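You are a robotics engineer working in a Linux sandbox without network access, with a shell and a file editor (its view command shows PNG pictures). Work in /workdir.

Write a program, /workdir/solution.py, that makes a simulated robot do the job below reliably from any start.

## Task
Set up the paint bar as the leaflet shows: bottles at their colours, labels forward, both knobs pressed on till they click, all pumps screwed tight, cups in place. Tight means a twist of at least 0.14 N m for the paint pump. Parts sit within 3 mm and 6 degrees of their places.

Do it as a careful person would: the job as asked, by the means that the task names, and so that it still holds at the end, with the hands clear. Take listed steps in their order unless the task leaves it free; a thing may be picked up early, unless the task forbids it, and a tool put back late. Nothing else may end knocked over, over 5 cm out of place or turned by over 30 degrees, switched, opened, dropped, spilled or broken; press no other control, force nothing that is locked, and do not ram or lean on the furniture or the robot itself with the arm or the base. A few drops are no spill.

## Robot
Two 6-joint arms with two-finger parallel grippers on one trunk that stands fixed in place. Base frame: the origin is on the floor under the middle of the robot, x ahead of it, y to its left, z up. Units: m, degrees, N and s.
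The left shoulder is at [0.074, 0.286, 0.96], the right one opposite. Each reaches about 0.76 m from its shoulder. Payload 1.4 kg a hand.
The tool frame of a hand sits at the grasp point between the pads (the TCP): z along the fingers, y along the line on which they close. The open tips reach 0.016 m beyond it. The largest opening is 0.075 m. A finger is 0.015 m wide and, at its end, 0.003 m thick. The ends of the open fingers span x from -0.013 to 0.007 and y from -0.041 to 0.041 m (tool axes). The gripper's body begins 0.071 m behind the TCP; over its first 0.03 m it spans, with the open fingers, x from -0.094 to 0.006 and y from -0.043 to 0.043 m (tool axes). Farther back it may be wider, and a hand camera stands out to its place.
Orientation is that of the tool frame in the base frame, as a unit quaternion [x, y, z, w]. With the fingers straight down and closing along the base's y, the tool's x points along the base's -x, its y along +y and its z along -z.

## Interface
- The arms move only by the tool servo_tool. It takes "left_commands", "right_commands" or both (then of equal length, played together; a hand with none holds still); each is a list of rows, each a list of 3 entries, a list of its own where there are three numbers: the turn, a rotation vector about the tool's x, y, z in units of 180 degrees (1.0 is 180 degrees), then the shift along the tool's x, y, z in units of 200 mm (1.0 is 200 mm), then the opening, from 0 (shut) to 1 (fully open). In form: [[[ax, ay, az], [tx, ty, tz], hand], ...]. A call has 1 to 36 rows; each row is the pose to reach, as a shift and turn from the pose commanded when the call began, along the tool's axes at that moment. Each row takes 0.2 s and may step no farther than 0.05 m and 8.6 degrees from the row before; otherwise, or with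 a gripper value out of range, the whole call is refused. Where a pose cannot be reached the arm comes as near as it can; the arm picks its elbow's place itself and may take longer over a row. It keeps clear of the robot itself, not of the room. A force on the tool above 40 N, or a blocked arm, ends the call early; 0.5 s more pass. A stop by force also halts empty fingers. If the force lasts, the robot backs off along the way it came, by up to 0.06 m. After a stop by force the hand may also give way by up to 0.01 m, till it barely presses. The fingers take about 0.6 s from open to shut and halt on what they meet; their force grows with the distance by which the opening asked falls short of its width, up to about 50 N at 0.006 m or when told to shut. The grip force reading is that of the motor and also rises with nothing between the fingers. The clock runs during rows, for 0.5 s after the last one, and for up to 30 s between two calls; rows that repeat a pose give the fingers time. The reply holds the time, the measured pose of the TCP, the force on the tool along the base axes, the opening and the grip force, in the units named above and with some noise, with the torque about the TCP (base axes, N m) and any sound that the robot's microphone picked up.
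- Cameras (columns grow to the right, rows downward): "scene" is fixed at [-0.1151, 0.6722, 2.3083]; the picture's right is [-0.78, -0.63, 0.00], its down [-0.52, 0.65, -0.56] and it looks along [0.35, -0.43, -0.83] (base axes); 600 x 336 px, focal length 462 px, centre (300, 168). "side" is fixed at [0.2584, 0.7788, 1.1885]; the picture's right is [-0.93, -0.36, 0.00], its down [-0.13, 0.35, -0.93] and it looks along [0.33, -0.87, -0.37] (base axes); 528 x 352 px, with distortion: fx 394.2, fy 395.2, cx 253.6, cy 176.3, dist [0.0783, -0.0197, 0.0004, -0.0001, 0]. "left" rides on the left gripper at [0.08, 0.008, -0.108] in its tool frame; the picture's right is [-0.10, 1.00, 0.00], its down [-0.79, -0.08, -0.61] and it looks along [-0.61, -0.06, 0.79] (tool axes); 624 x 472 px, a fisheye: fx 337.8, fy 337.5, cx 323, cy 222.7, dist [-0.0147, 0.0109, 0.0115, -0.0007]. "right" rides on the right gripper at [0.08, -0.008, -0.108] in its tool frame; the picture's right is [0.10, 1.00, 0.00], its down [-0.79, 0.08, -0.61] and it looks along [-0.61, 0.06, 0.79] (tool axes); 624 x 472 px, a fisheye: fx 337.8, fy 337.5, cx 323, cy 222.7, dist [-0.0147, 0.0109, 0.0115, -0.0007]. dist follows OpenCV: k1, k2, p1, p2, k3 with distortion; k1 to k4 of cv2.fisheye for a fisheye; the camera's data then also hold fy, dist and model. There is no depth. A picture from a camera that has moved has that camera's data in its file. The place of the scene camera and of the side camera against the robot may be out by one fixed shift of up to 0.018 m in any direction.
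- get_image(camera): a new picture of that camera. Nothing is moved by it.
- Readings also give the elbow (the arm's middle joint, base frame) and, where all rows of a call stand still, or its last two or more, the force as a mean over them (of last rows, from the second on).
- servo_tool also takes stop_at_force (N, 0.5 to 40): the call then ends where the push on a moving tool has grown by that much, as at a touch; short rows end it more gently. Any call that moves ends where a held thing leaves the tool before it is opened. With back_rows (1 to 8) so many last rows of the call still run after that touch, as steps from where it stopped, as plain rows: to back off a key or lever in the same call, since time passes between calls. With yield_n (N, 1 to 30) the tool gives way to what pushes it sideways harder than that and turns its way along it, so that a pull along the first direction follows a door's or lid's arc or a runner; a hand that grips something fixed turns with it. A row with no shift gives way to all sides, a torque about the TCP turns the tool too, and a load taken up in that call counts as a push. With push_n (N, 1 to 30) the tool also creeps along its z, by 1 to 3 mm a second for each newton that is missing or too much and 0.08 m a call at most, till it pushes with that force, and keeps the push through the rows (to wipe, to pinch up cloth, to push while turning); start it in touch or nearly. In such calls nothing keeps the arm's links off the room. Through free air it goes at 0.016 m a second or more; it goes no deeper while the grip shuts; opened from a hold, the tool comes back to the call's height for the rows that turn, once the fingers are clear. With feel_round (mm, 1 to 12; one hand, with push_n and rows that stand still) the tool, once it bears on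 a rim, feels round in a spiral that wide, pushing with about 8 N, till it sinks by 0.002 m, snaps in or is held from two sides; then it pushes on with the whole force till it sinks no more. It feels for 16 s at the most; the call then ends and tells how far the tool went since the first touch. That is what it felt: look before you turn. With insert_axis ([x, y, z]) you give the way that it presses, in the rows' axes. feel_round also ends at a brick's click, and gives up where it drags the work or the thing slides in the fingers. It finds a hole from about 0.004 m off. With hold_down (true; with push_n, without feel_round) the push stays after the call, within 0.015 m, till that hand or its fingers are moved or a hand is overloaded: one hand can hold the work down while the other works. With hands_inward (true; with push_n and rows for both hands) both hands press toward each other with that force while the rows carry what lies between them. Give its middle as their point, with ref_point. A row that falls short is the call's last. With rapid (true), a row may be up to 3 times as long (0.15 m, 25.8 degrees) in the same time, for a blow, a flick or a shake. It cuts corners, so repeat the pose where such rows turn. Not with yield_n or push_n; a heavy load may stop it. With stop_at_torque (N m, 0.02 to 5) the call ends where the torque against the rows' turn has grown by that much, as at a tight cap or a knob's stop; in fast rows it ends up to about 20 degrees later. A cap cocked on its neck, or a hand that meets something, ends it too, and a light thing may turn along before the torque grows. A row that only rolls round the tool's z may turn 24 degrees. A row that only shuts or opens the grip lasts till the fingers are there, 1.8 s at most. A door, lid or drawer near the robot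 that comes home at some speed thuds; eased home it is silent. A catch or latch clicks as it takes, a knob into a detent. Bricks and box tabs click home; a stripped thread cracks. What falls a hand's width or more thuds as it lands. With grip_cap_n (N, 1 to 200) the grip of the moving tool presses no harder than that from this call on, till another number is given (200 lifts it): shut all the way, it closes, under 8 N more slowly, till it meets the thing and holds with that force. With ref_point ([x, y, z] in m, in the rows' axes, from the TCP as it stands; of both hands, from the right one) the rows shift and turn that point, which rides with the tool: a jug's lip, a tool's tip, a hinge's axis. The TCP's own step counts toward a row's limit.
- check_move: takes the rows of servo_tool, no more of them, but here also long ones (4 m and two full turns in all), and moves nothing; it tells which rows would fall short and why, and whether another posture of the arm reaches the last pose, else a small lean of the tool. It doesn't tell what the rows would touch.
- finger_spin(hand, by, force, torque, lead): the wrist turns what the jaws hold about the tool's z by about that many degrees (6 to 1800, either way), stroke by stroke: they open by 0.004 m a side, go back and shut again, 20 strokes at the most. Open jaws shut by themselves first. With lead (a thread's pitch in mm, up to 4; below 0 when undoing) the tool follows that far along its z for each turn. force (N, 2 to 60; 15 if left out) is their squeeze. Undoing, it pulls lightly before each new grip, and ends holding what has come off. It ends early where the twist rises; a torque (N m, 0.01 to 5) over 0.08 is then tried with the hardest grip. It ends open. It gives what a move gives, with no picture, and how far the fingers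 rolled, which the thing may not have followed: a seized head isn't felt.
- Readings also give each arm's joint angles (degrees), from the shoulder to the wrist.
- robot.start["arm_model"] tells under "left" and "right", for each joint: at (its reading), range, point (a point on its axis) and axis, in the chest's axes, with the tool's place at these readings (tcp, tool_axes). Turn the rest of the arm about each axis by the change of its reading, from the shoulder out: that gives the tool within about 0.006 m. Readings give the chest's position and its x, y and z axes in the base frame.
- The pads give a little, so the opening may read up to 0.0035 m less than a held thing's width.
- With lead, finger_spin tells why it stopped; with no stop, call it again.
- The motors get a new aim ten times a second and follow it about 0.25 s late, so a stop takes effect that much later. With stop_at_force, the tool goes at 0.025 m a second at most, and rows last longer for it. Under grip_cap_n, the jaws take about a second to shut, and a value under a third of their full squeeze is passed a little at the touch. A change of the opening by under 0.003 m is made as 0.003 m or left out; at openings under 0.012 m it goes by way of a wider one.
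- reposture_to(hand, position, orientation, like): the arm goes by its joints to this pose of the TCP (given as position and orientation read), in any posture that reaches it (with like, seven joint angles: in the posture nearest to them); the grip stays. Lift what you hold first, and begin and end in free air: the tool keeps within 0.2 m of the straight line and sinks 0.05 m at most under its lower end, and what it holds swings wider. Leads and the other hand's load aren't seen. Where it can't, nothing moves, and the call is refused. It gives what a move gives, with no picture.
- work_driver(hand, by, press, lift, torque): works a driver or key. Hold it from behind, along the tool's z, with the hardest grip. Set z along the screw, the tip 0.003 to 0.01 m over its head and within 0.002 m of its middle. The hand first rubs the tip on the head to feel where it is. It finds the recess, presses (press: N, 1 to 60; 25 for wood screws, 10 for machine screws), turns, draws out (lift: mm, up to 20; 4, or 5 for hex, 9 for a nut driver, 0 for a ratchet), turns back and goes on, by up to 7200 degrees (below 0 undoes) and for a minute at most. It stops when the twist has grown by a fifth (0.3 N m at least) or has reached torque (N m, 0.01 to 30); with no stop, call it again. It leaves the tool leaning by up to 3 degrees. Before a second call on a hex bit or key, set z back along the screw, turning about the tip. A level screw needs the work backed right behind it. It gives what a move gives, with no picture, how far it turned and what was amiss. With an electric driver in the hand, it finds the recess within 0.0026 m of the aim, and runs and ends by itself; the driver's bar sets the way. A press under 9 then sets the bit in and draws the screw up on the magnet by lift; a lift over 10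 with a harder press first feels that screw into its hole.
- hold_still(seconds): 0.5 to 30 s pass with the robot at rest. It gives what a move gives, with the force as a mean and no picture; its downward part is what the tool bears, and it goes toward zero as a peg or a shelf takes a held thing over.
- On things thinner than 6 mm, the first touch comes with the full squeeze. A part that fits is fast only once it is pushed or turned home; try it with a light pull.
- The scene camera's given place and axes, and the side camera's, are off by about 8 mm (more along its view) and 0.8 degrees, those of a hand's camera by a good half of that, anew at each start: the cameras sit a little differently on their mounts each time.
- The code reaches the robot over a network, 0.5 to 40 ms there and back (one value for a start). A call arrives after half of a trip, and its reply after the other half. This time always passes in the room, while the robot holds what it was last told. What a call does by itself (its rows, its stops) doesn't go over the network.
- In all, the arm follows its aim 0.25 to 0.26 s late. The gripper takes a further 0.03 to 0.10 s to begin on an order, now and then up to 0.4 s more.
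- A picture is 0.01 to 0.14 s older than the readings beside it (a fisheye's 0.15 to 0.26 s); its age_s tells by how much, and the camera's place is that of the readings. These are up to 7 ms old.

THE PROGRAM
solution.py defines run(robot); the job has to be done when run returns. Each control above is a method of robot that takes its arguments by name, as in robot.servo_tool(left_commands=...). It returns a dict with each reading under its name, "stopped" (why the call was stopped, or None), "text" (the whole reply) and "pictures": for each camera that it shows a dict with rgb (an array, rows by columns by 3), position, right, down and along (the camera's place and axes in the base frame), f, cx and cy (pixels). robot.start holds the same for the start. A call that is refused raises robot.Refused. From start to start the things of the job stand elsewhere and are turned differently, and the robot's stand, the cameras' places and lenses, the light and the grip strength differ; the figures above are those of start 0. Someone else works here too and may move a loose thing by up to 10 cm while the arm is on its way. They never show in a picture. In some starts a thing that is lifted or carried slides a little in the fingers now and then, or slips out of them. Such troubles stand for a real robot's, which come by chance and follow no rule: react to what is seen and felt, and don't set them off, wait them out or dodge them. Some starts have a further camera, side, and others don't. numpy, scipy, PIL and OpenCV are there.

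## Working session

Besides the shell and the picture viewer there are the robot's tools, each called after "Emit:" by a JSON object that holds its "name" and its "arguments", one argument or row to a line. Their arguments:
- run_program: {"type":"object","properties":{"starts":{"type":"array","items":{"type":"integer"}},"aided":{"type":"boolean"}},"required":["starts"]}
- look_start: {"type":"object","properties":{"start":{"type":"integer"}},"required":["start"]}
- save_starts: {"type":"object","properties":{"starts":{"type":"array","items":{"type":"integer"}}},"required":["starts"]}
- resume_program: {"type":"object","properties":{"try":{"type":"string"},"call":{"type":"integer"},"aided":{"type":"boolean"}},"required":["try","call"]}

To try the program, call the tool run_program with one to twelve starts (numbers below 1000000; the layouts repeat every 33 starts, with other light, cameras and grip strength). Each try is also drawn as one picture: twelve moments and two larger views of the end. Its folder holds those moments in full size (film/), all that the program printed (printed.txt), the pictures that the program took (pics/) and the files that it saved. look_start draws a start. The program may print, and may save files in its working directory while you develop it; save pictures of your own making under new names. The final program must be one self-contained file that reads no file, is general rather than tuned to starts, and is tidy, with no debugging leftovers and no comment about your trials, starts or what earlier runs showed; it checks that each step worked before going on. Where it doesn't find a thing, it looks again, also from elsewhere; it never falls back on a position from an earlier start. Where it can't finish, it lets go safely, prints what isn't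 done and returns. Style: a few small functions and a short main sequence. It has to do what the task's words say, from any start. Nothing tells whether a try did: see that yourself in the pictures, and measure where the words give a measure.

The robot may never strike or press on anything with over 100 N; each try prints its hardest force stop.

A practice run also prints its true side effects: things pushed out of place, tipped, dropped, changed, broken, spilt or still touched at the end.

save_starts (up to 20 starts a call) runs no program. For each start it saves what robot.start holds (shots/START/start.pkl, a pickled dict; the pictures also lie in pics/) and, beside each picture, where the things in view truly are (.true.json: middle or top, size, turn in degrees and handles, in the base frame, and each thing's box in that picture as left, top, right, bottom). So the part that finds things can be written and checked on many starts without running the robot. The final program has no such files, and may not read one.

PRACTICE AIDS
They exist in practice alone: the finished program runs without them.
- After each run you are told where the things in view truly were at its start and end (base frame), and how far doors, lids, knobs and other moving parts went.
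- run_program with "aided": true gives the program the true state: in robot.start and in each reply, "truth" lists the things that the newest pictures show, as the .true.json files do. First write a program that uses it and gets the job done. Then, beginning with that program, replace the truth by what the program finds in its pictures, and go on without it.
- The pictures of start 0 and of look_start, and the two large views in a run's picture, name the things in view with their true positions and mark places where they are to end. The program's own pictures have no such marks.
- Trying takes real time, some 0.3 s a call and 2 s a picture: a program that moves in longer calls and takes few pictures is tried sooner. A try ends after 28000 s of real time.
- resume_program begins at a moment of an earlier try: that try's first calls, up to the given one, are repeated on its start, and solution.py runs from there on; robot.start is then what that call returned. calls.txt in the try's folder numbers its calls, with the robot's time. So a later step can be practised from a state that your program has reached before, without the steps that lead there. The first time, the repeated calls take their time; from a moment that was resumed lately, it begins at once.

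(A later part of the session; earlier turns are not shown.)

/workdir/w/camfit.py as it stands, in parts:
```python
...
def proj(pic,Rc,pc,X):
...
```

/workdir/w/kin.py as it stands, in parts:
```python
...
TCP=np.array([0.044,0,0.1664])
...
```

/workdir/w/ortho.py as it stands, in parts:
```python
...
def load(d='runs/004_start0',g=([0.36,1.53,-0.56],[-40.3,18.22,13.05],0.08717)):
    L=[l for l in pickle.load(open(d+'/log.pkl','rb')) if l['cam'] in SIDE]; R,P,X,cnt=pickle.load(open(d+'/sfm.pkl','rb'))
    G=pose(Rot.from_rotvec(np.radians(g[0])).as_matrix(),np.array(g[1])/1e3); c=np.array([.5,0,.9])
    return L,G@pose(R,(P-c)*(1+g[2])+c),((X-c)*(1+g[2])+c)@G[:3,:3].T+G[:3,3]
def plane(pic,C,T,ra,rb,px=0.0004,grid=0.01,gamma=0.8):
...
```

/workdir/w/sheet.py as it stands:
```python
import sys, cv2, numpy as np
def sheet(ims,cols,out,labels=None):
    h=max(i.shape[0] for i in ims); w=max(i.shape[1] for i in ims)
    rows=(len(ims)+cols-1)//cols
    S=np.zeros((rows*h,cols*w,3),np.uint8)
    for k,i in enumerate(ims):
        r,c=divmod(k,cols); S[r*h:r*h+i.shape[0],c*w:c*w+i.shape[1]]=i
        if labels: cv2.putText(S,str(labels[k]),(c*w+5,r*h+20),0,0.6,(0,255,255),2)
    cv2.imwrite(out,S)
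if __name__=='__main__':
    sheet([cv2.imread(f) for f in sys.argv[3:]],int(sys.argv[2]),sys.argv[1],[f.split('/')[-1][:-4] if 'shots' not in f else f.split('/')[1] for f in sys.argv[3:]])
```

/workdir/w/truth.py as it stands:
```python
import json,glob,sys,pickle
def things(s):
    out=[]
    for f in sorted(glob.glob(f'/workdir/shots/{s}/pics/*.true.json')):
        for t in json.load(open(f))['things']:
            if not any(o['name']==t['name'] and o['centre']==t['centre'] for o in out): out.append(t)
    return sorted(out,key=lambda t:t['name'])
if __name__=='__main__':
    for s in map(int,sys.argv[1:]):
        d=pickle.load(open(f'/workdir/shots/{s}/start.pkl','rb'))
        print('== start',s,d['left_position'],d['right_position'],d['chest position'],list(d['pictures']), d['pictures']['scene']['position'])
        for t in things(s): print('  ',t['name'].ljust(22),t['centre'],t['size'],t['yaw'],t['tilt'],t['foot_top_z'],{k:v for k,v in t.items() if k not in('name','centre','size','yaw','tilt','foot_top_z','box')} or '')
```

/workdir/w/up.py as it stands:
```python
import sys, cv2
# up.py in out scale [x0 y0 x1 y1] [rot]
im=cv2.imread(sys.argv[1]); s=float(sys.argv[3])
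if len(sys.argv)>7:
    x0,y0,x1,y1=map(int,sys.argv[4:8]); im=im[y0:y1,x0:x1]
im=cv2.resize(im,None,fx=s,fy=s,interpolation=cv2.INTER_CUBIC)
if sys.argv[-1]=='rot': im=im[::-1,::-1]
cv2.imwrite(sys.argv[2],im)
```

View /workdir/w/a.png

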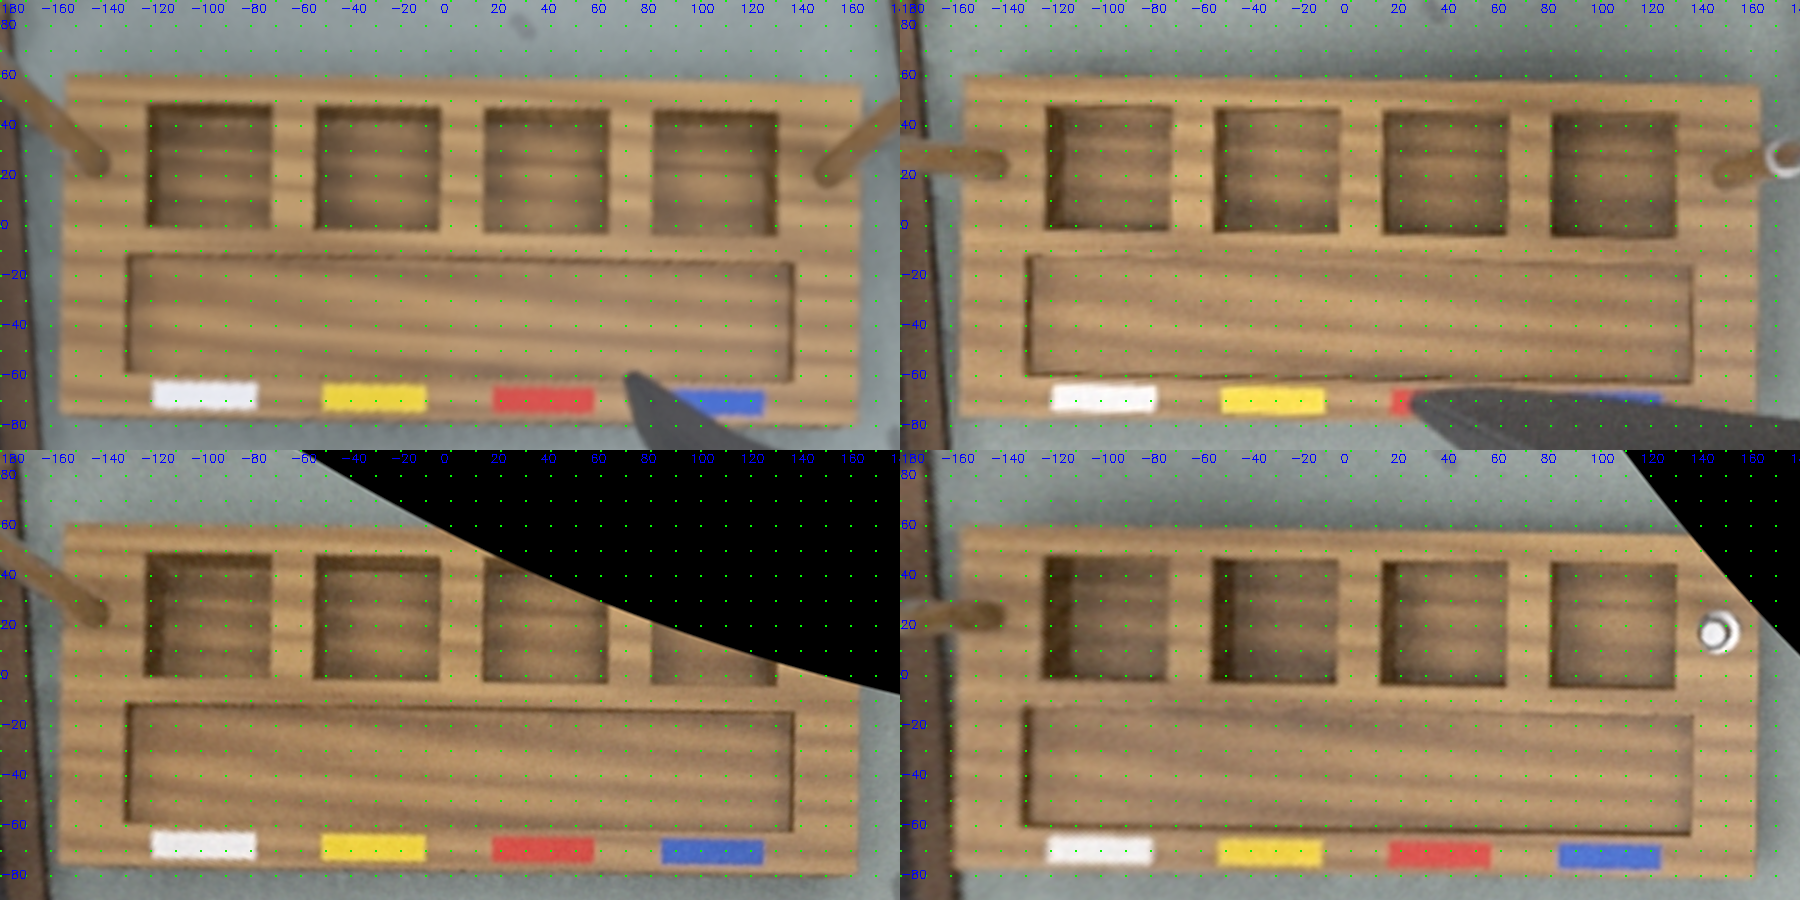

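```bash
cd /workdir; mkdir -p src
cat > src/10_geometry.py <<'E'
# ---------------------------------------------------------------- poses

UP = np.array([0.0, 0.0, 1.0])
rad, deg, norm = np.radians, np.degrees, np.linalg.norm


def unit(v):
    return v / np.maximum(norm(v, axis=-1, keepdims=True), 1e-12)


def wrap(angle, period=2 * np.pi):
    return (angle + period / 2) % period - period / 2


def rot(axis, angle):
    """Rotation matrices about the x (0), y (1) or z (2) axis."""
    angle = np.asarray(angle, float)
    i, j = (axis + 1) % 3, (axis + 2) % 3
    R = np.zeros(angle.shape + (3, 3))
    R[..., axis, axis] = 1
    R[..., i, i] = R[..., j, j] = np.cos(angle)
    R[..., j, i] = np.sin(angle)
    R[..., i, j] = -np.sin(angle)
    return R


def pose(R=np.eye(3), p=(0, 0, 0)):
    R, p = np.asarray(R, float), np.asarray(p, float)
    T = np.zeros(np.broadcast_shapes(R.shape[:-2], p.shape[:-1]) + (4, 4))
    T[..., :3, :3], T[..., :3, 3], T[..., 3, 3] = R, p, 1
    return T


def at(x=0.0, y=0.0, z=0.0, yaw=0.0):
    return pose(rot(2, yaw), np.stack(np.broadcast_arrays(x, y, z), -1))


def inv(T):
    R = np.swapaxes(T[..., :3, :3], -1, -2)
    return pose(R, -(R @ T[..., :3, 3:])[..., 0])


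def apply(T, points):
    """Points (n, 3) under one pose or many: (..., n, 3)."""
    points = np.asarray(points, float)
    shift = T[..., :3, 3] if points.ndim == 1 else T[..., None, :3, 3]
    return points @ np.swapaxes(T[..., :3, :3], -1, -2) + shift


def shifted(T, by):
    return pose(T[..., :3, :3], T[..., :3, 3] + by)


def rotvec(R):
    return Rotation.from_matrix(R[..., :3, :3]).as_rotvec()


def nudged(T, step):
    """T turned about its own origin by step[:3] and shifted by step[3:], both in outer axes."""
    return pose(Rotation.from_rotvec(step[..., :3]).as_matrix() @ T[..., :3, :3], T[..., :3, 3] + step[..., 3:])


def gap(A, B):
    """The step that nudges A into B."""
    return np.concatenate([rotvec(B[..., :3, :3] @ np.swapaxes(A[..., :3, :3], -1, -2)), (B - A)[..., :3, 3]], -1)


def between(A, B, shares):
    return nudged(A, np.outer(shares, gap(A, B)))


def heading(T):
    return np.arctan2(T[..., 1, 0], T[..., 0, 0])


def lean(T):
    return np.arccos(np.clip(T[..., 2, 2], -1, 1))


def grid(*axes):
    return [a.ravel() for a in np.meshgrid(*axes, indexing="ij")]


# ---------------------------------------------------------------- the arms' kinematics

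SIDES = {"left": 1, "right": -1}
UPPER_ARM, FOREARM, ELBOW_BEND, WRIST = 0.264, 0.2522, rad(13.76), 0.0738
TCP_FROM_WRIST = np.array([0.044, 0.0, 0.1664])
JOINT_MIN = rad([-125, -60, 24, -88, -88, -118])
JOINT_MAX = rad([125, 118, 160, 88, 88, 118])


def shoulder(side):
    return np.array([0.06, 0.3 * SIDES[side], 0.96])


def chain(side, q):
    """The six joints' axes, a point on each, and the tool's pose."""
    q1, q2, q3, q4, q5, q6 = np.moveaxis(np.asarray(q, float), -1, 0)
    turret = rot(2, q1)
    wrist = turret @ rot(1, q2 + q3 + q4)
    tool = wrist @ rot(0, q5) @ rot(2, q6)
    p2 = shoulder(side) + 0.02 * turret[..., 0]
    p3 = p2 + UPPER_ARM * (turret @ rot(1, q2))[..., 2]
    p4 = p3 + FOREARM * (turret @ rot(1, q2 + q3 - ELBOW_BEND))[..., 2]
    p5 = p4 + WRIST * wrist[..., 2]
    across = turret[..., 1]
    axes = np.stack([turret[..., 2], across, across, across, wrist[..., 0], tool[..., 2]], -2)
    points = np.stack([shoulder(side) + 0 * p2, p2, p3, p4, p5, p5], -2)
    return axes, points, pose(tool, p5 + tool @ TCP_FROM_WRIST)


def forward(side, q):
    return chain(side, q)[2]


def inverse(side, T):
    """Joint angles, elbow up; out of reach shows as an elbow below its range."""
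    centre = T[..., :3, 3] - T[..., :3, :3] @ TCP_FROM_WRIST - shoulder(side)
    q1 = np.arctan2(centre[..., 1], centre[..., 0])
    M = rot(2, -q1) @ T[..., :3, :3]
    pitch = (np.arctan2(M[..., 0, 2], M[..., 2, 2]) + 0.3) % (2 * np.pi) - 0.3
    out = norm(centre[..., :2], axis=-1) - 0.02 - WRIST * np.sin(pitch)
    high = centre[..., 2] - WRIST * np.cos(pitch)
    cosine = (out ** 2 + high ** 2 - UPPER_ARM ** 2 - FOREARM ** 2) / (2 * UPPER_ARM * FOREARM)
    bend = np.where(cosine < 1, np.arccos(np.clip(cosine, -1, 1)), -np.sqrt(2 * abs(cosine - 1)))
    q2 = np.arctan2(out, high) - np.arctan2(FOREARM * np.sin(bend), UPPER_ARM + FOREARM * np.cos(bend))
    q3 = bend + ELBOW_BEND
    q5 = -np.arcsin(np.clip(M[..., 1, 2], -1, 1))
    return np.stack([q1, q2, q3, pitch - q2 - q3, q5, np.arctan2(M[..., 1, 0], M[..., 1, 1])], -1)


def joint_room(q):
    return np.minimum(q - JOINT_MIN, JOINT_MAX - q).min(-1)


def jacobian(side, q, point):
    """How a frame at this point of the hand is nudged by each joint: (6, 6)."""
    axes, points, _ = chain(side, q)
    return np.concatenate([axes, np.cross(axes, point - points)], 1).T


def tool_pose(p, azimuth, tilt=0.0, roll=0.0):
    """Fingers down, then tilted to point towards the azimuth, then rolled."""
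    return pose(rot(2, azimuth) @ rot(1, np.pi - np.asarray(tilt)) @ rot(2, roll), p)


E
cat > src/00_head.py <<'E'
"""Sets up the paint bar in the leaflet's order: bottles, neck plate, knobs, pumps, cup rail, cups."""
import cv2
import numpy as np
from scipy.spatial.transform import Rotation

cv2.setNumThreads(1)

E
cat > w/gauge.py <<'E'
# refine the SfM gauge with the base's rims, and measure them
import sys; sys.path.insert(0,'/workdir/w')
from ortho import *
from scipy.optimize import least_squares
from scipy.ndimage import map_coordinates,gaussian_filter
L,C,X=load()
B0=pose(rot(2,np.radians(-96)),[0.553,-0.079,0.7625]); B0=B0@pose(np.eye(3),[0.003,-0.009,0])
names='hy pitch px py pcy rx ry rcy sx sy scy H'.split()
g0=np.array([.067,.066,.0245,.0245,.031,.131,.0235,-.028,.020,.005,-.060,.022])
def rect(cx,cy,hx,hy,z,pol,n=8):
    o=[]
    for t in np.linspace(-.8,.8,n):
        o+=[(cx+t*hx,cy+hy,z,1,0,0,1,pol),(cx+t*hx,cy-hy,z,1,0,0,-1,pol),(cx+hx,cy+t*hy,z,0,1,1,0,pol),(cx-hx,cy+t*hy,z,0,1,-1,0,pol)]
    return o
def model(g):
    hy,pitch,px,py,pcy,rx,ry,rcy,sx,sy,scy,H=g; o=rect(0,0,.156,hy,0,0,20)+rect(0,0,.156,hy,-H,2,20)+rect(0,rcy,rx,ry,0,1,14)
    for k in(-1.5,-.5,.5,1.5): o+=rect(k*pitch,pcy,px,py,0,1)+rect(k*pitch,scy,sx,sy,0,0,4)
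    return np.array(o)
def cams(x):
    B=pose(Rot.from_rotvec(x[:3]).as_matrix()@B0[:3,:3],B0[:3,3]+x[3:6]); D=inv(B)@C; D[:,:3,3]*=1+x[6]; return D
x=np.r_[np.zeros(6),-0.015,g0]
IM=[gaussian_filter(l['pic']['rgb'].astype(float),(.6,.6,0)) for l in L]
for R in (7,5,3,2,2):
    M=model(x[7:]); D=cams(x); obs=[]
    for i,l in enumerate(L):
        pr=lambda P: proj(l['pic'],D[i,:3,:3],D[i,:3,3],P); u=pr(M[:,:3]); t=pr(M[:,:3]+1e-4*np.c_[M[:,3:5],0*M[:,0]])-u; o=pr(M[:,:3]+1e-4*np.c_[M[:,5:7],0*M[:,0]])-u
        n=np.c_[-t[:,1],t[:,0]]; n/=np.linalg.norm(n,axis=1,keepdims=True); n*=np.sign((n*o).sum(1))[:,None]
        s=np.arange(-R-.5,R+.51,.25); p=u[:,None]+s[:,None]*n[:,None]; v=np.stack([map_coordinates(IM[i][...,c],[p[...,1],p[...,0]],order=1) for c in range(3)],-1)
        d=v[:,4:]-v[:,:-4]; sc=np.where(M[:,7:]==1,d.sum(2)/1.7,np.linalg.norm(d,axis=2)); k=sc.argmax(1); side=((D[i,:2,3]-M[:,:2])*M[:,5:7]).sum(1)
        ok=(sc.max(1)>8)&(k>0)&(k<sc.shape[1]-1)&(u>5).all(1)&(u<[618,466]).all(1)&(v.max(2).max(1)>100)&((M[:,7]!=2)|(side>.06))&(D[i,2,3]/np.linalg.norm(D[i,:3,3]-M[:,:3],axis=1)>.5)
        obs.append((ok,u[ok]+s[2:-2][k[ok],None]*n[ok],n[ok]))
    def res(x):
        M=model(x[7:]); D=cams(x)
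        return np.concatenate([((proj(L[i]['pic'],D[i,:3,:3],D[i,:3,3],M[ok,:3])-u)*n).sum(1) for i,(ok,u,n) in enumerate(obs)])
    s=least_squares(res,x,loss='cauchy',f_scale=R/6,x_scale='jac'); x=s.x
    print(R,len(s.fun),np.median(abs(s.fun)).round(2),(x[:7]*1e3).round(1),dict(zip(names,(x[7:]*1e3).round(2).tolist())))
D=cams(x); B=pose(rot(2,np.radians(-95)),[0.553,-0.079,0.74+x[-1]])
pickle.dump((L,B@D),open('w/cams0.pkl','wb'))
E
python3 w/gauge.py
```

```text
7 8677 0.28 [  2.9   9.2   4.3  -0.2  -1.5   0.9 -14.4] {'hy': 65.67, 'pitch': 66.02, 'px': 24.67, 'py': 24.62, 'pcy': 30.02, 'rx': 131.06, 'ry': 24.79, 'rcy': -28.79, 'sx': 20.04, 'sy': 5.27, 'scy': -59.76, 'H': 24.14}
5 8473 0.25 [  2.8   9.1   4.   -0.   -1.5   0.9 -14.4] {'hy': 65.65, 'pitch': 66.02, 'px': 24.67, 'py': 24.62, 'pcy': 29.86, 'rx': 131.04, 'ry': 24.96, 'rcy': -29.17, 'sx': 20.06, 'sy': 5.24, 'scy': -59.86, 'H': 24.46}
3 8459 0.25 [  2.7   9.9   4.    0.1  -1.5   0.9 -14.2] {'hy': 65.6, 'pitch': 66.03, 'px': 24.67, 'py': 24.63, 'pcy': 29.72, 'rx': 131.06, 'ry': 25.09, 'rcy': -29.49, 'sx': 20.08, 'sy': 5.22, 'scy': -60.04, 'H': 24.81}
2 8026 0.25 [  2.6  10.4   4.1   0.3  -1.5   0.9 -14.2] {'hy': 65.45, 'pitch': 66.03, 'px': 24.66, 'py': 24.64, 'pcy': 29.58, 'rx': 131.06, 'ry': 25.17, 'rcy': -29.71, 'sx': 20.08, 'sy': 5.17, 'scy': -60.18, 'H': 25.17}
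2 7963 0.25 [  2.7  10.6   4.1   0.3  -1.5   0.9 -14.2] {'hy': 65.43, 'pitch': 66.03, 'px': 24.66, 'py': 24.65, 'pcy': 29.55, 'rx': 131.05, 'ry': 25.17, 'rcy': -29.74, 'sx': 20.08, 'sy': 5.16, 'scy': -60.21, 'H': 25.23}
```

```bash
cd /workdir; cat > w/meas.py <<'E'
import sys; sys.path.insert(0,'/workdir/w')
from ortho import *
L,C=pickle.load(open('w/cams0.pkl','rb'))
def best(p,n,k=1,near=.5):
    o=[]
    for i,l in enumerate(L):
        u=proj(l['pic'],C[i,:3,:3],C[i,:3,3],np.array(p)); v=C[i,:3,3]-p; d=np.linalg.norm(v)
        if 25<u[0]<600 and 20<u[1]<450 and (u[1]<175 or u[0]<90 or u[0]>540 or (245<u[0]<390 and u[1]<315)): o.append((-abs(v@n)/d/d**near,i))
    return [i for _,i in sorted(o)[:k]]
def top(p,yaw,ra,rb,k=1,px=.0004,**kw): return [plane(L[i]['pic'],C[i],pose(rot(2,np.radians(yaw)),p),ra,rb,px,**kw) for i in best(p,[0,0,1],k)]
def side(p,ra,rb,k=1,px=.0004,**kw):
    o=[]
    for i in sorted(best(p,[1,0,0],9)+best(p,[0,1,0],9),key=lambda i:abs(C[i,2,3]-p[2])/np.linalg.norm(C[i,:3,3]-p)+np.linalg.norm(C[i,:3,3]-p))[:2*k:2]:
        v=C[i,:3,3]-p; o.append(plane(L[i]['pic'],C[i],pose(rot(2,np.arctan2(v[1],v[0])+np.pi/2)@rot(0,np.pi/2),p),ra,rb,px,**kw))
    return o
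if __name__=='__main__':
    sheet(top([.511,-.309,.762],2,(-.19,.19),(-.05,.05),2)+top([.51,.137,.762],0,(-.19,.19),(-.05,.05),2)+top([.52,-.472,.85],2,(-.19,.19),(-.05,.05),2),2,'w/a.png')
    B=pose(rot(2,np.radians(-95)),[0.553,-0.079,0.74])
    sheet(side((B@[.142,.031,.09,1])[:3],(-.035,.035),(-.1,.08),2,.0003)+side([.535,.225,.816],(-.035,.035),(-.09,.09),2,.0003)+side([.486,-.473,.823],(-.035,.035),(-.09,.09),2,.0003)+side([.457,.204,.762],(-.035,.035),(-.09,.09),2,.0003),8,'w/b.png')
E
python3 w/meas.py
```

```text
(no output)
```

View /workdir/w/a.png

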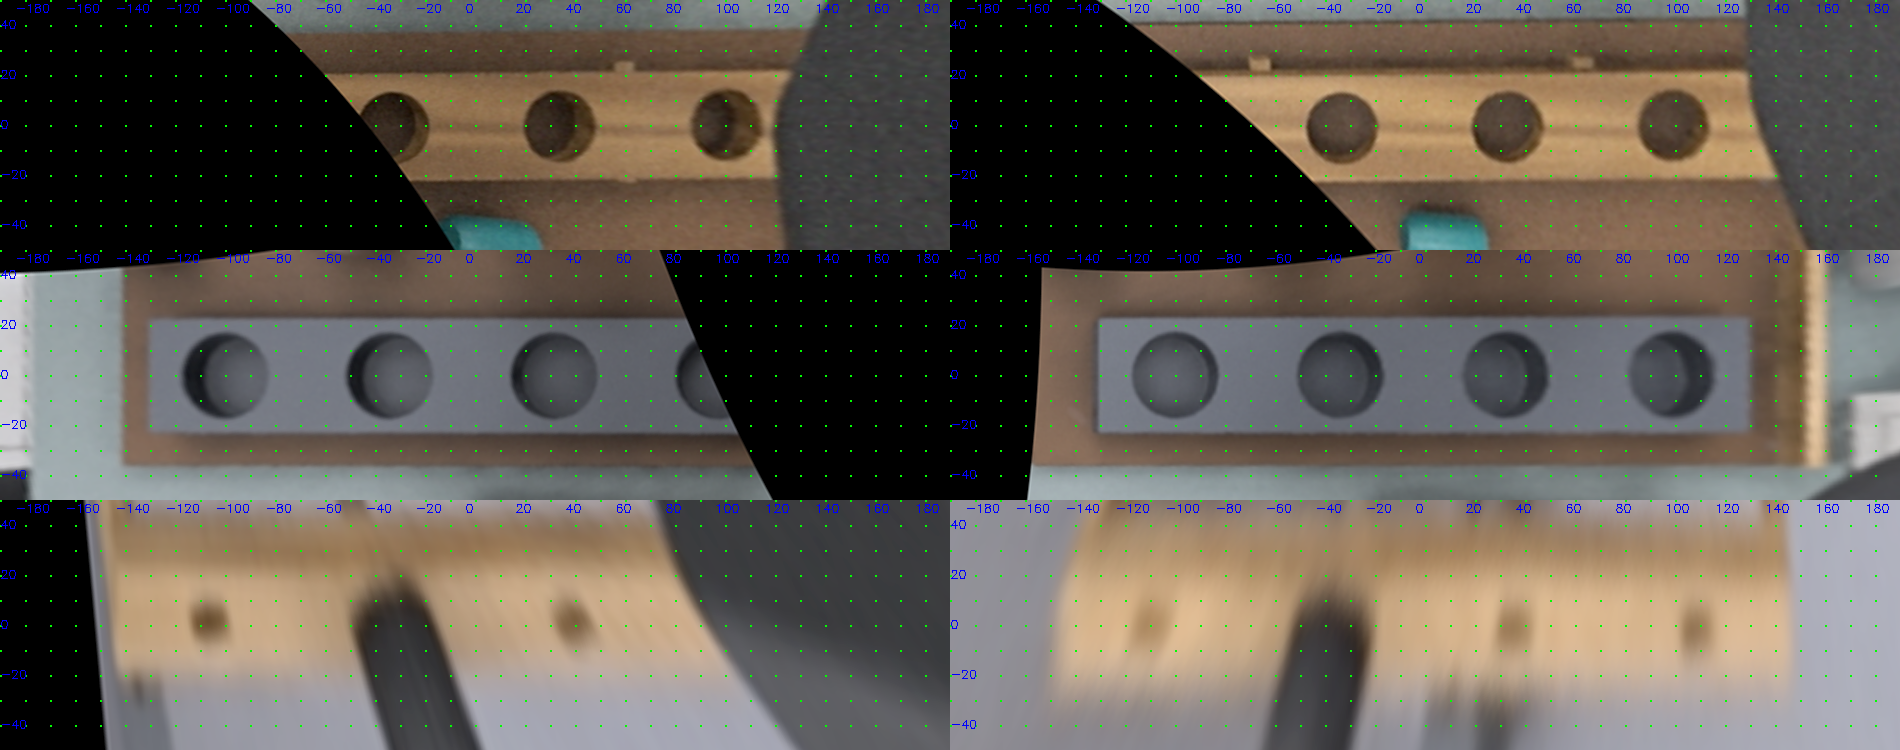

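View /workdir/w/b.png

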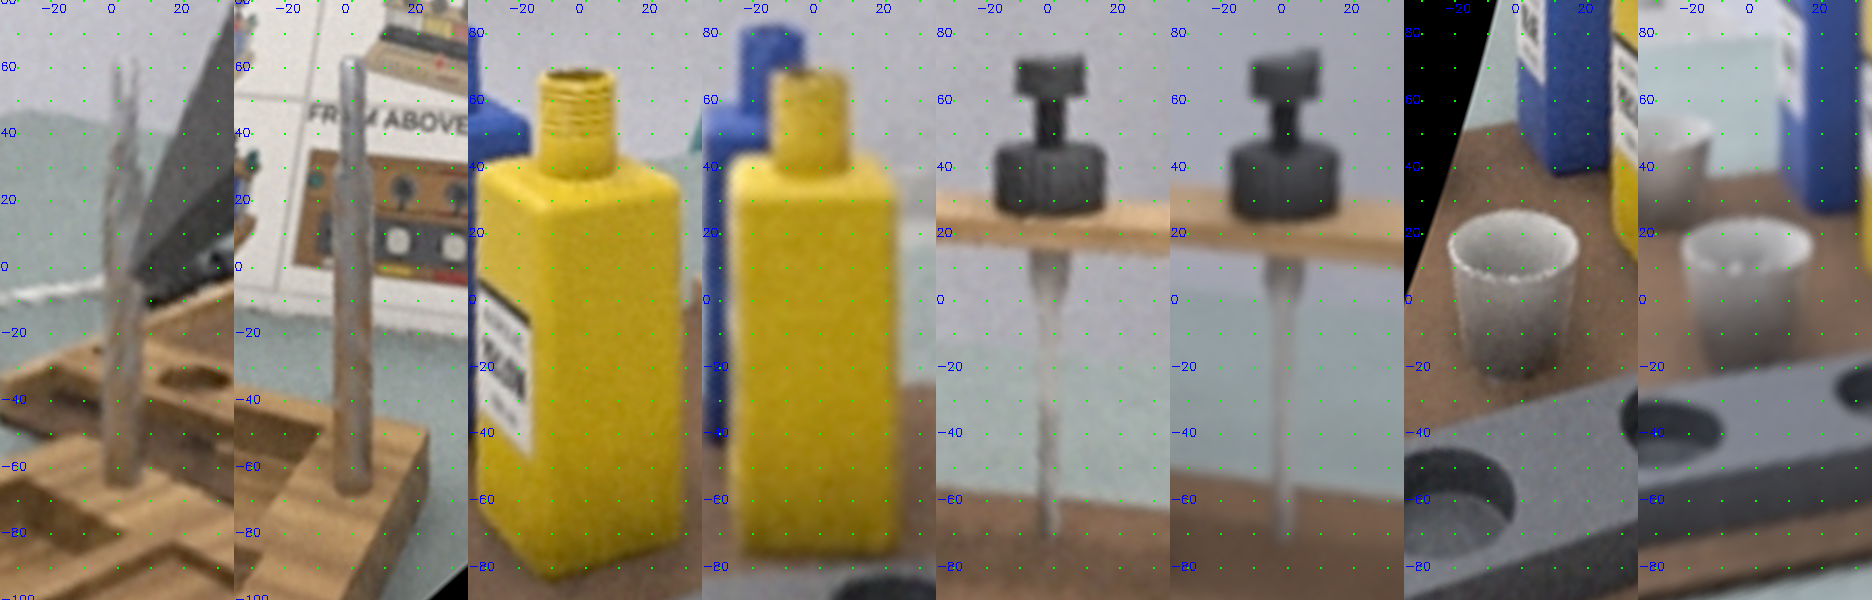

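```bash
cd /workdir
python3 - <<'E'
import sys; sys.path.insert(0,'w')
from ortho import *
L,C=pickle.load(open('w/cams0.pkl','rb'))
for i,l in enumerate(L):
    o=[]
    for p in ([.42,-.1,.74],[.66,-.15,.74],[.6,-.13,.764]):
        u=proj(l['pic'],C[i,:3,:3],C[i,:3,3],np.array(p)).round().astype(int)
        if 5<u[0]<618 and 5<u[1]<466: o.append((u.tolist(),np.median(l['pic']['rgb'][u[1]-3:u[1]+4,u[0]-3:u[0]+4].reshape(-1,3),0).astype(int).tolist()))
    if i%2: print(l['cam'],o,l['pic']['rgb'].mean().round())
E
python3 w/up.py runs/003_start0/pics/009_right.png w/a.png 7 20 0 240 200 rot
```

```text
left [([200, 162], [145, 159, 162]), ([303, 15], [137, 150, 152]), ([294, 46], [89, 63, 36])] 131.0
left [([388, 185], [139, 152, 155]), ([478, 42], [129, 141, 143]), ([469, 67], [78, 55, 31])] 100.0
left [([242, 238], [50, 48, 50]), ([383, 94], [135, 147, 149]), ([353, 135], [74, 54, 38])] 108.0
left [([248, 60], [119, 131, 134]), ([409, 114], [131, 144, 146]), ([396, 106], [77, 54, 30])] 126.0
left [([327, 99], [140, 153, 156]), ([354, 254], [134, 146, 148]), ([346, 236], [83, 59, 34])] 116.0
left [([232, 106], [127, 140, 141]), ([241, 91], [78, 56, 30])] 132.0
left [([544, 54], [128, 141, 144]), ([345, 52], [132, 144, 147]), ([375, 68], [90, 63, 36])] 152.0
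left [([456, 15], [163, 178, 181]), ([382, 123], [168, 165, 156]), ([383, 112], [108, 77, 44])] 162.0
right [([525, 98], [162, 175, 171]), ([308, 86], [147, 157, 153]), ([358, 106], [115, 81, 47])] 139.0
right [([403, 137], [150, 159, 157])] 123.0
right [([488, 201], [143, 153, 151]), ([336, 92], [133, 143, 140]), ([348, 114], [87, 60, 32])] 130.0
right [([475, 111], [137, 147, 145]), ([340, 176], [128, 137, 135]), ([357, 177], [82, 57, 32])] 122.0
right [([172, 8], [144, 154, 152]), ([217, 202], [66, 66, 67]), ([219, 165], [76, 53, 29])] 127.0
right [([151, 120], [146, 157, 154]), ([353, 145], [144, 154, 151]), ([319, 132], [94, 66, 37])] 134.0
right [([309, 79], [156, 149, 135]), ([296, 72], [86, 61, 34])] 140.0
right [([462, 175], [147, 157, 154]), ([320, 20], [140, 149, 146]), ([351, 67], [106, 80, 58])] 118.0
right [([201, 165], [125, 135, 132]), ([214, 127], [89, 60, 33])] 122.0
```

View /workdir/w/a.png

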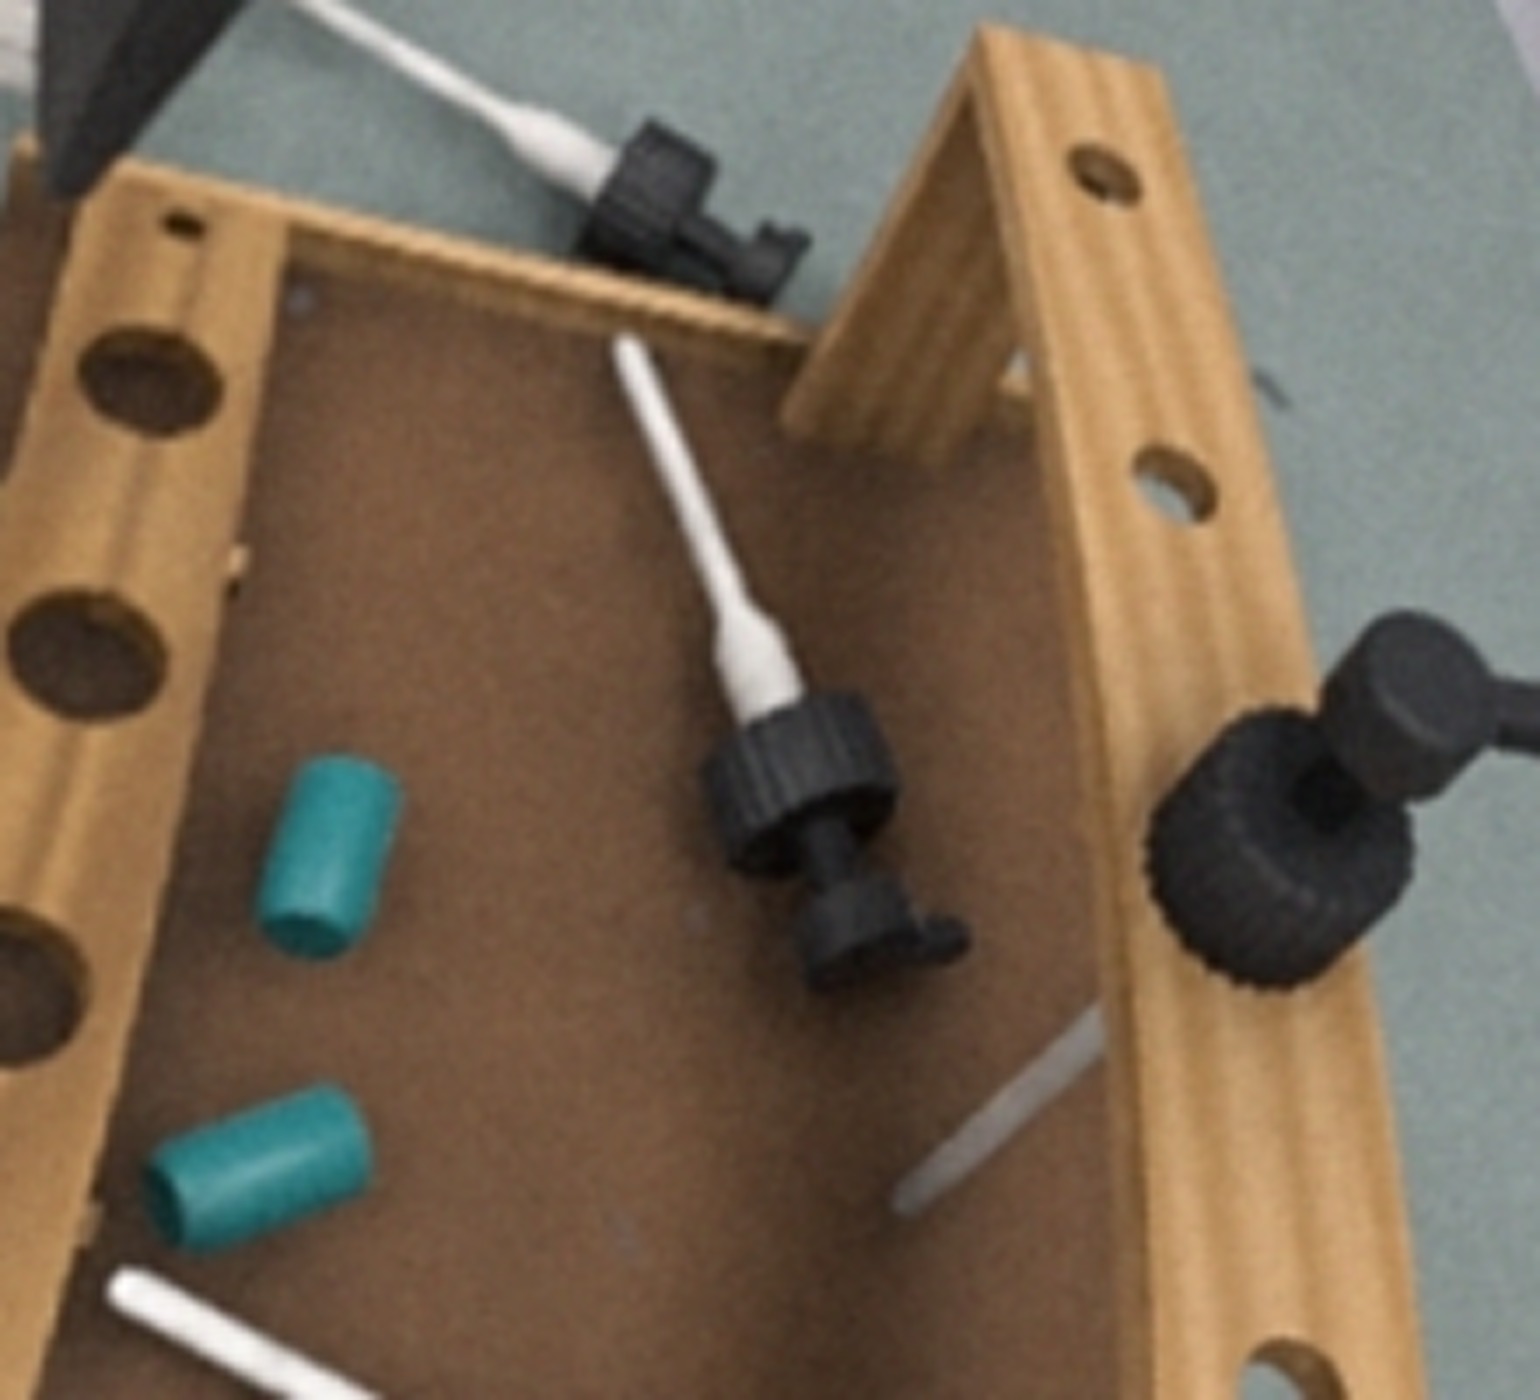

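```bash
cd /workdir; cat > src/20_shapes.py <<'E'
# ---------------------------------------------------------------- shapes of the things

class Prism:
    """An upright prism over a rounded rectangle, sized in millimetres. With no height it is a
    mark on a face: a patch of paint or, with no paint, the rim of a hollow."""

    def __init__(self, paint, length, width, z0, z1, x=0.0, y=0.0, corner=0.0, flare=0.0, crisp=False):
        self.paint, self.crisp = paint, crisp
        self.middle, self.half = np.array([x, y]) / 1e3, np.array([length, width]) / 2e3
        self.z0, self.z1, self.corner, self.flare = z0 / 1e3, z1 / 1e3, corner / 1e3, flare / 2e3
        self.round = self.corner >= self.half.min()
        self.rim, self.normals = self.outline()

    def support(self, normals):
        return self.middle + np.sign(normals) * (self.half - self.corner) + self.corner * normals

    def outline(self):
        if self.round:
            angles = np.linspace(0, 2 * np.pi, int(12 + 900 * self.corner), endpoint=False)
            normals = np.stack([np.cos(angles), np.sin(angles)], 1)
            return self.middle + self.corner * normals, normals
        points, normals = [], []
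        for normal in np.array([[1.0, 0], [0, 1], [-1, 0], [0, -1]]):
            along = normal[::-1] * (self.half - self.corner)
            count = int(1 + 25 * np.sqrt(2 * norm(along)))
            points += [self.middle + normal * self.half + s * along for s in (np.arange(count) + 0.5) * 2 / count - 1]
            normals += [normal] * count
        return np.array(points), np.array(normals)

    def ring(self, z, grow=0.0):
        spread = grow + self.flare * (z - self.z0) / max(self.z1 - self.z0, 1e-9)
        return np.c_[self.rim + spread * self.normals, np.full(len(self.rim), z)]

    def limbs(self, eye):
        """The two upright outlines as seen from the eye: points, tangents, outward normals."""
        slope = self.flare / (self.z1 - self.z0)
        shares = (np.arange(count := int(2 + 130 * (self.z1 - self.z0))) + 0.5) / count
        for turn in (1, -1):
            foot = self.middle
            for _ in range(3):
                sight = eye[:2] - foot
                tilt = np.clip(slope * (eye[2] - self.z0) / max(norm(sight), 1e-6), -1, 1)
                normal = rot(2, turn * np.arccos(tilt))[:2, :2] @ unit(sight)
                foot = self.support(normal)
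            up = np.r_[self.flare * normal, self.z1 - self.z0]
            if abs(tilt) < 0.9:
                yield np.r_[foot, self.z0] + np.outer(shares, up), unit(up), np.r_[normal, 0]

    def edges(self, eye):
        """What the eye sees of it: (points, tangents, outward directions, paint inside or None)."""
        out = np.c_[self.normals, 0 * self.normals[:, 0]]
        along = np.cross(UP, out)
        if self.z0 == self.z1:
            if eye[2] > self.z1:
                yield self.ring(self.z1), along, out if self.paint else -out, self.paint
            return
        for z, way in ((self.z1, UP), (self.z0, -UP)):
            points = self.ring(z)
            wall = ((eye - points) * (out - UP * self.flare / (self.z1 - self.z0))).sum(1) > 0
            if (eye - points[0]) @ way <= 0:
                yield points[wall], along[wall], way, self.paint
                continue
            yield points[~wall], along[~wall], out[~wall], self.paint
            if self.crisp and z == self.z1:
                wall &= (unit(eye - points) * out).sum(1) * (self.z1 - self.z0) > 0.007 * norm(eye - points, axis=1)
                yield points[wall], along[wall], out[wall], None
        for limb in self.limbs(eye):
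            yield *limb, self.paint

    def distance(self, points):
        flare = self.flare * np.clip((points[..., 2] - self.z0) / (self.z1 - self.z0), 0, 1)
        d = abs(points[..., :2] - self.middle) - (self.half - self.corner)
        side = norm(np.maximum(d, 0), axis=-1) + np.minimum(d.max(-1), 0) - self.corner - flare
        end = np.maximum(self.z0 - points[..., 2], points[..., 2] - self.z1)
        return np.hypot(np.maximum(side, 0), np.maximum(end, 0)) + np.minimum(np.maximum(side, end), 0)

    def hides(self, eye, points):
        """Which of the points lie behind it, seen from the eye."""
        ray = points - eye + 1e-9
        half = self.half - 0.0005 - (0 if self.round else 0.3 * self.corner)
        low, high = np.r_[self.middle - half, self.z0 + 0.0005], np.r_[self.middle + half, self.z1 - 0.0005]
        a, b = (low - eye) / ray, (high - eye) / ray
        enter, leave = np.minimum(a, b).max(1), np.maximum(a, b).min(1)
        if self.round:
            square = (ray[:, :2] ** 2).sum(1)
            nearest = ray[:, :2] @ (self.middle - eye[:2]) / square
            miss = norm(eye[:2] + nearest[:, None] * ray[:, :2] - self.middle, axis=1)
            chord = np.sqrt(np.maximum(half[0] ** 2 - miss ** 2, 0) / square)
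            enter, leave = np.maximum(enter, nearest - chord), np.minimum(leave, nearest + chord)
        return np.maximum(enter, 0) < np.minimum(leave, 1)


def rod(paint, width, z0, z1, x=0.0, y=0.0, flare=0.0):
    return Prism(paint, width, width, z0, z1, x, y, width / 2, flare)


class Shape:
    def __init__(self, solids, marks=()):
        self.solids, self.marks = solids, marks
        corners = np.concatenate([s.ring(z) for s in solids for z in (s.z0, s.z1)])
        self.centre = (corners.min(0) + corners.max(0)) / 2
        self.half = (corners.max(0) - corners.min(0)) / 2

    def edges(self, eye):
        parts = [e for prism in (*self.solids, *self.marks) for e in prism.edges(eye)]
        points, tangents, outwards = (np.concatenate([np.broadcast_to(e[k], e[0].shape) for e in parts]) for k in range(3))
        paints = np.concatenate([np.full(len(e[0]), PAINT.get(e[3], -1)) for e in parts])
        return points, tangents, outwards, paints

    def distance(self, points):
        return np.min([s.distance(points) for s in self.solids], 0)

    def hides(self, eye, points):
        return np.any([s.hides(eye, points) for s in self.solids], 0)


COLOURS = ("white", "yellow", "red", "blue")
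STATIONS = (-99, -33, 33, 99)
POSTS = (-142, 142)
BACK_ROW, FRONT_ROW = 31, -28

BASE = Shape(
    [Prism("oak", 312, 134, 0, 24, crisp=True)]
    + [rod("steel", width, z0, z1, x, BACK_ROW) for x in POSTS for width, z0, z1 in ((12, 24, 117), (8, 117, 151))],
    [Prism(None, 49.4, 49.4, 24, 24, x, BACK_ROW) for x in STATIONS]
    + [Prism(None, 262, 48, 24, 24, 0, FRONT_ROW)]
    + [Prism(colour, 40, 10, 24, 24, x, -59.5) for colour, x in zip(COLOURS, STATIONS)])
BOTTLES = {colour: Shape([Prism(colour, 48, 48, 0, 106, corner=3), rod(colour, 22, 106, 136)], [rod(None, 18, 136, 136)])
           for colour in COLOURS}
PLATE = Shape([Prism("pine", 306, 42, 0, 8, crisp=True)],
              [rod(None, 28, 8, 8, x) for x in STATIONS] + [rod(None, 9, 8, 8, x) for x in POSTS])
RAIL = Shape([Prism("slate", 260, 46, 0, 16, crisp=True)], [rod(None, 34, 16, 16, x) for x in STATIONS])
CUP = Shape([rod("cup", 30, 0, 32, flare=8)])
KNOB = Shape([rod("teal", 19, -15, 14)])
PUMP = Shape([rod("white", 6, -108.5, -34), rod("white", 12, -32, -9), rod("black", 33, -9, 9),
              rod("black", 9, 9, 23), rod("black", 21, 23, 34.5)])
RACK = Shape([Prism("pine", 292, 40, 97, 105, crisp=True)] + [Prism("pine", 8, 40, 0, 97, x) for x in (-142, 142)],
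             [rod(None, 14, 105, 105, x) for x in (-109.5, -36.5, 36.5, 109.5)])


E
cat > w/build.py <<'E'
import glob
def source(upto='99'): return ''.join(open(f).read() for f in sorted(glob.glob('/workdir/src/*.py')) if f.split('/')[-1][:2]<=upto)
if __name__=='__main__':
    import sys
    s=source()
    open('/workdir/w/sol.py','w').write(s)
    if len(sys.argv)>1: open('/workdir/solution.py','w').write(s+(open(sys.argv[1]).read() if sys.argv[1]!='final' else ''))
E
cat > w/stats0.py <<'E'
import sys; sys.path.insert(0,'/workdir/w')
from ortho import *
L,C=pickle.load(open('w/cams0.pkl','rb'))
B=pose(rot(2,np.radians(-95)),[0.553,-0.079,0.74]); b=lambda x,y,z:(B@[x/1e3,y/1e3,z/1e3,1])[:3]
P=dict(table=[[.42,-.1,.74],[.66,-.15,.74],[.4,0,.74]],oak=[b(0,30,24),b(66,30,24),b(-145,-30,24),b(0,-30,20),b(0,-67,12),b(33,31,10)],pine=[[.511,-.309,.762],[.577,-.307,.762],[.52,-.473,.851],[.59,-.47,.851]],
tray=[[.6,.25,.746],[.42,.26,.746],[.58,-.37,.746],[.42,-.46,.746]],slate=[[.51,.137,.762],[.576,.137,.762],[.543,.137,.752],[.51,.114,.754]],cup=[[.457,.204,.765],[.39,.313,.765]],teal=[[.463,-.357,.755]],
black=[[.486,-.473,.86],[.486,-.473,.888]],white=[b(-99,-59.5,24),[.726,.201,.835],[.726,.201,.76]],yellow=[b(-33,-59.5,24),[.535,.225,.835],[.535,.225,.76]],red=[b(33,-59.5,24),[.717,.285,.83],[.717,.285,.76]],blue=[b(99,-59.5,24),[.535,.313,.835],[.535,.313,.76]],steel=[b(142,31,100),b(-142,31,60)])
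tab={'left':np.array([135,148,150.]),'right':np.array([144,154,151.])}
for m,ps in P.items():
    for p in ps:
        f=[]
        for i,l in enumerate(L):
            u=proj(l['pic'],C[i,:3,:3],C[i,:3,3],np.array(p)).round().astype(int)
            if 5<u[0]<618 and 5<u[1]<440 and (u[1]<175 or u[0]<70 or u[0]>550 or (255<u[0]<380 and u[1]<315)):
                c=np.log((l['pic']['rgb'][u[1]-1:u[1]+2,u[0]-1:u[0]+2].mean((0,1))/tab[l['cam']])+0.1)-np.log(1.1); f.append([c[0]-c[1],c[2]-c[1],c.mean()])
        f=np.array(f); print(m,len(f),np.median(f,0).round(2),(1.5*np.median(abs(f-np.median(f,0)),0)).round(2))
E
python3 w/stats0.py
```

```text
table 22 [0.   0.01 0.03] [0.   0.   0.06]
table 30 [ 0.   -0.   -0.03] [0.01 0.01 0.05]
table 22 [0.   0.01 0.07] [0.   0.   0.06]
oak 34 [ 0.33 -0.37 -0.24] [0.01 0.02 0.06]
oak 32 [ 0.31 -0.36 -0.13] [0.01 0.01 0.06]
oak 18 [ 0.33 -0.36 -0.2 ] [0.01 0.03 0.06]
oak 32 [ 0.34 -0.35 -0.25] [0.01 0.03 0.05]
oak 28 [ 0.29 -0.3  -0.54] [0.03 0.08 0.23]
oak 34 [ 0.34 -0.39 -0.33] [0.01 0.02 0.05]
pine 15 [ 0.33 -0.37 -0.18] [0.01 0.02 0.06]
pine 21 [ 0.32 -0.34 -0.16] [0.   0.01 0.05]
pine 7 [ 0.26 -0.22  0.06] [0.03 0.08 0.03]
pine 9 [ 0.27 -0.23  0.12] [0.04 0.08 0.07]
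tray 8 [ 0.33 -0.23 -0.55] [0.01 0.01 0.07]
tray 7 [ 0.32 -0.21 -0.37] [0.01 0.01 0.1 ]
tray 17 [ 0.33 -0.25 -0.45] [0.01 0.02 0.08]
tray 11 [ 0.09 -0.   -0.21] [0.01 0.01 0.67]
slate 13 [ 0.05  0.07 -0.36] [0.   0.01 0.08]
slate 14 [ 0.05  0.07 -0.37] [0.   0.01 0.05]
slate 13 [ 0.03  0.07 -0.7 ] [0.01 0.02 0.04]
slate 15 [ 0.12  0.01 -1.15] [0.04 0.02 0.23]
cup 9 [ 0.09 -0.01 -0.3 ] [0.01 0.01 0.1 ]
cup 5 [ 0.14 -0.04 -0.29] [0.01 0.03 0.15]
teal 11 [-0.4  -0.01 -0.49] [0.36 0.09 0.16]
black 5 [ 0.06  0.04 -0.87] [0.01 0.01 0.1 ]
black 5 [ 0.07  0.04 -0.97] [0.   0.01 0.06]
white 24 [0.08 0.02 0.45] [0.   0.   0.06]
white 13 [0.08 0.   0.19] [0.01 0.01 0.12]
white 12 [ 0.08 -0.01 -0.05] [0.01 0.01 0.07]
yellow 28 [ 0.21 -1.32 -0.08] [0.01 0.11 0.07]
yellow 5 [ 0.27 -1.47 -0.55] [0.01 0.29 0.13]
yellow 7 [ 0.3  -1.66 -0.8 ] [0.01 0.26 0.01]
red 31 [ 1.23 -0.12 -0.5 ] [0.04 0.03 0.07]
red 10 [ 1.09 -0.08 -0.83] [0.08 0.02 0.15]
red 10 [ 1.   -0.13 -1.05] [0.14 0.09 0.08]
blue 27 [-0.4   0.72 -0.4 ] [0.06 0.03 0.07]
blue 5 [-0.25  0.63 -0.74] [0.05 0.01 0.09]
blue 6 [-0.    0.14 -0.66] [0.32 0.68 0.59]
steel 24 [ 0.18 -0.09 -0.41] [0.09 0.09 0.11]
steel 19 [ 0.22 -0.18 -0.54] [0.06 0.1  0.09]
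```

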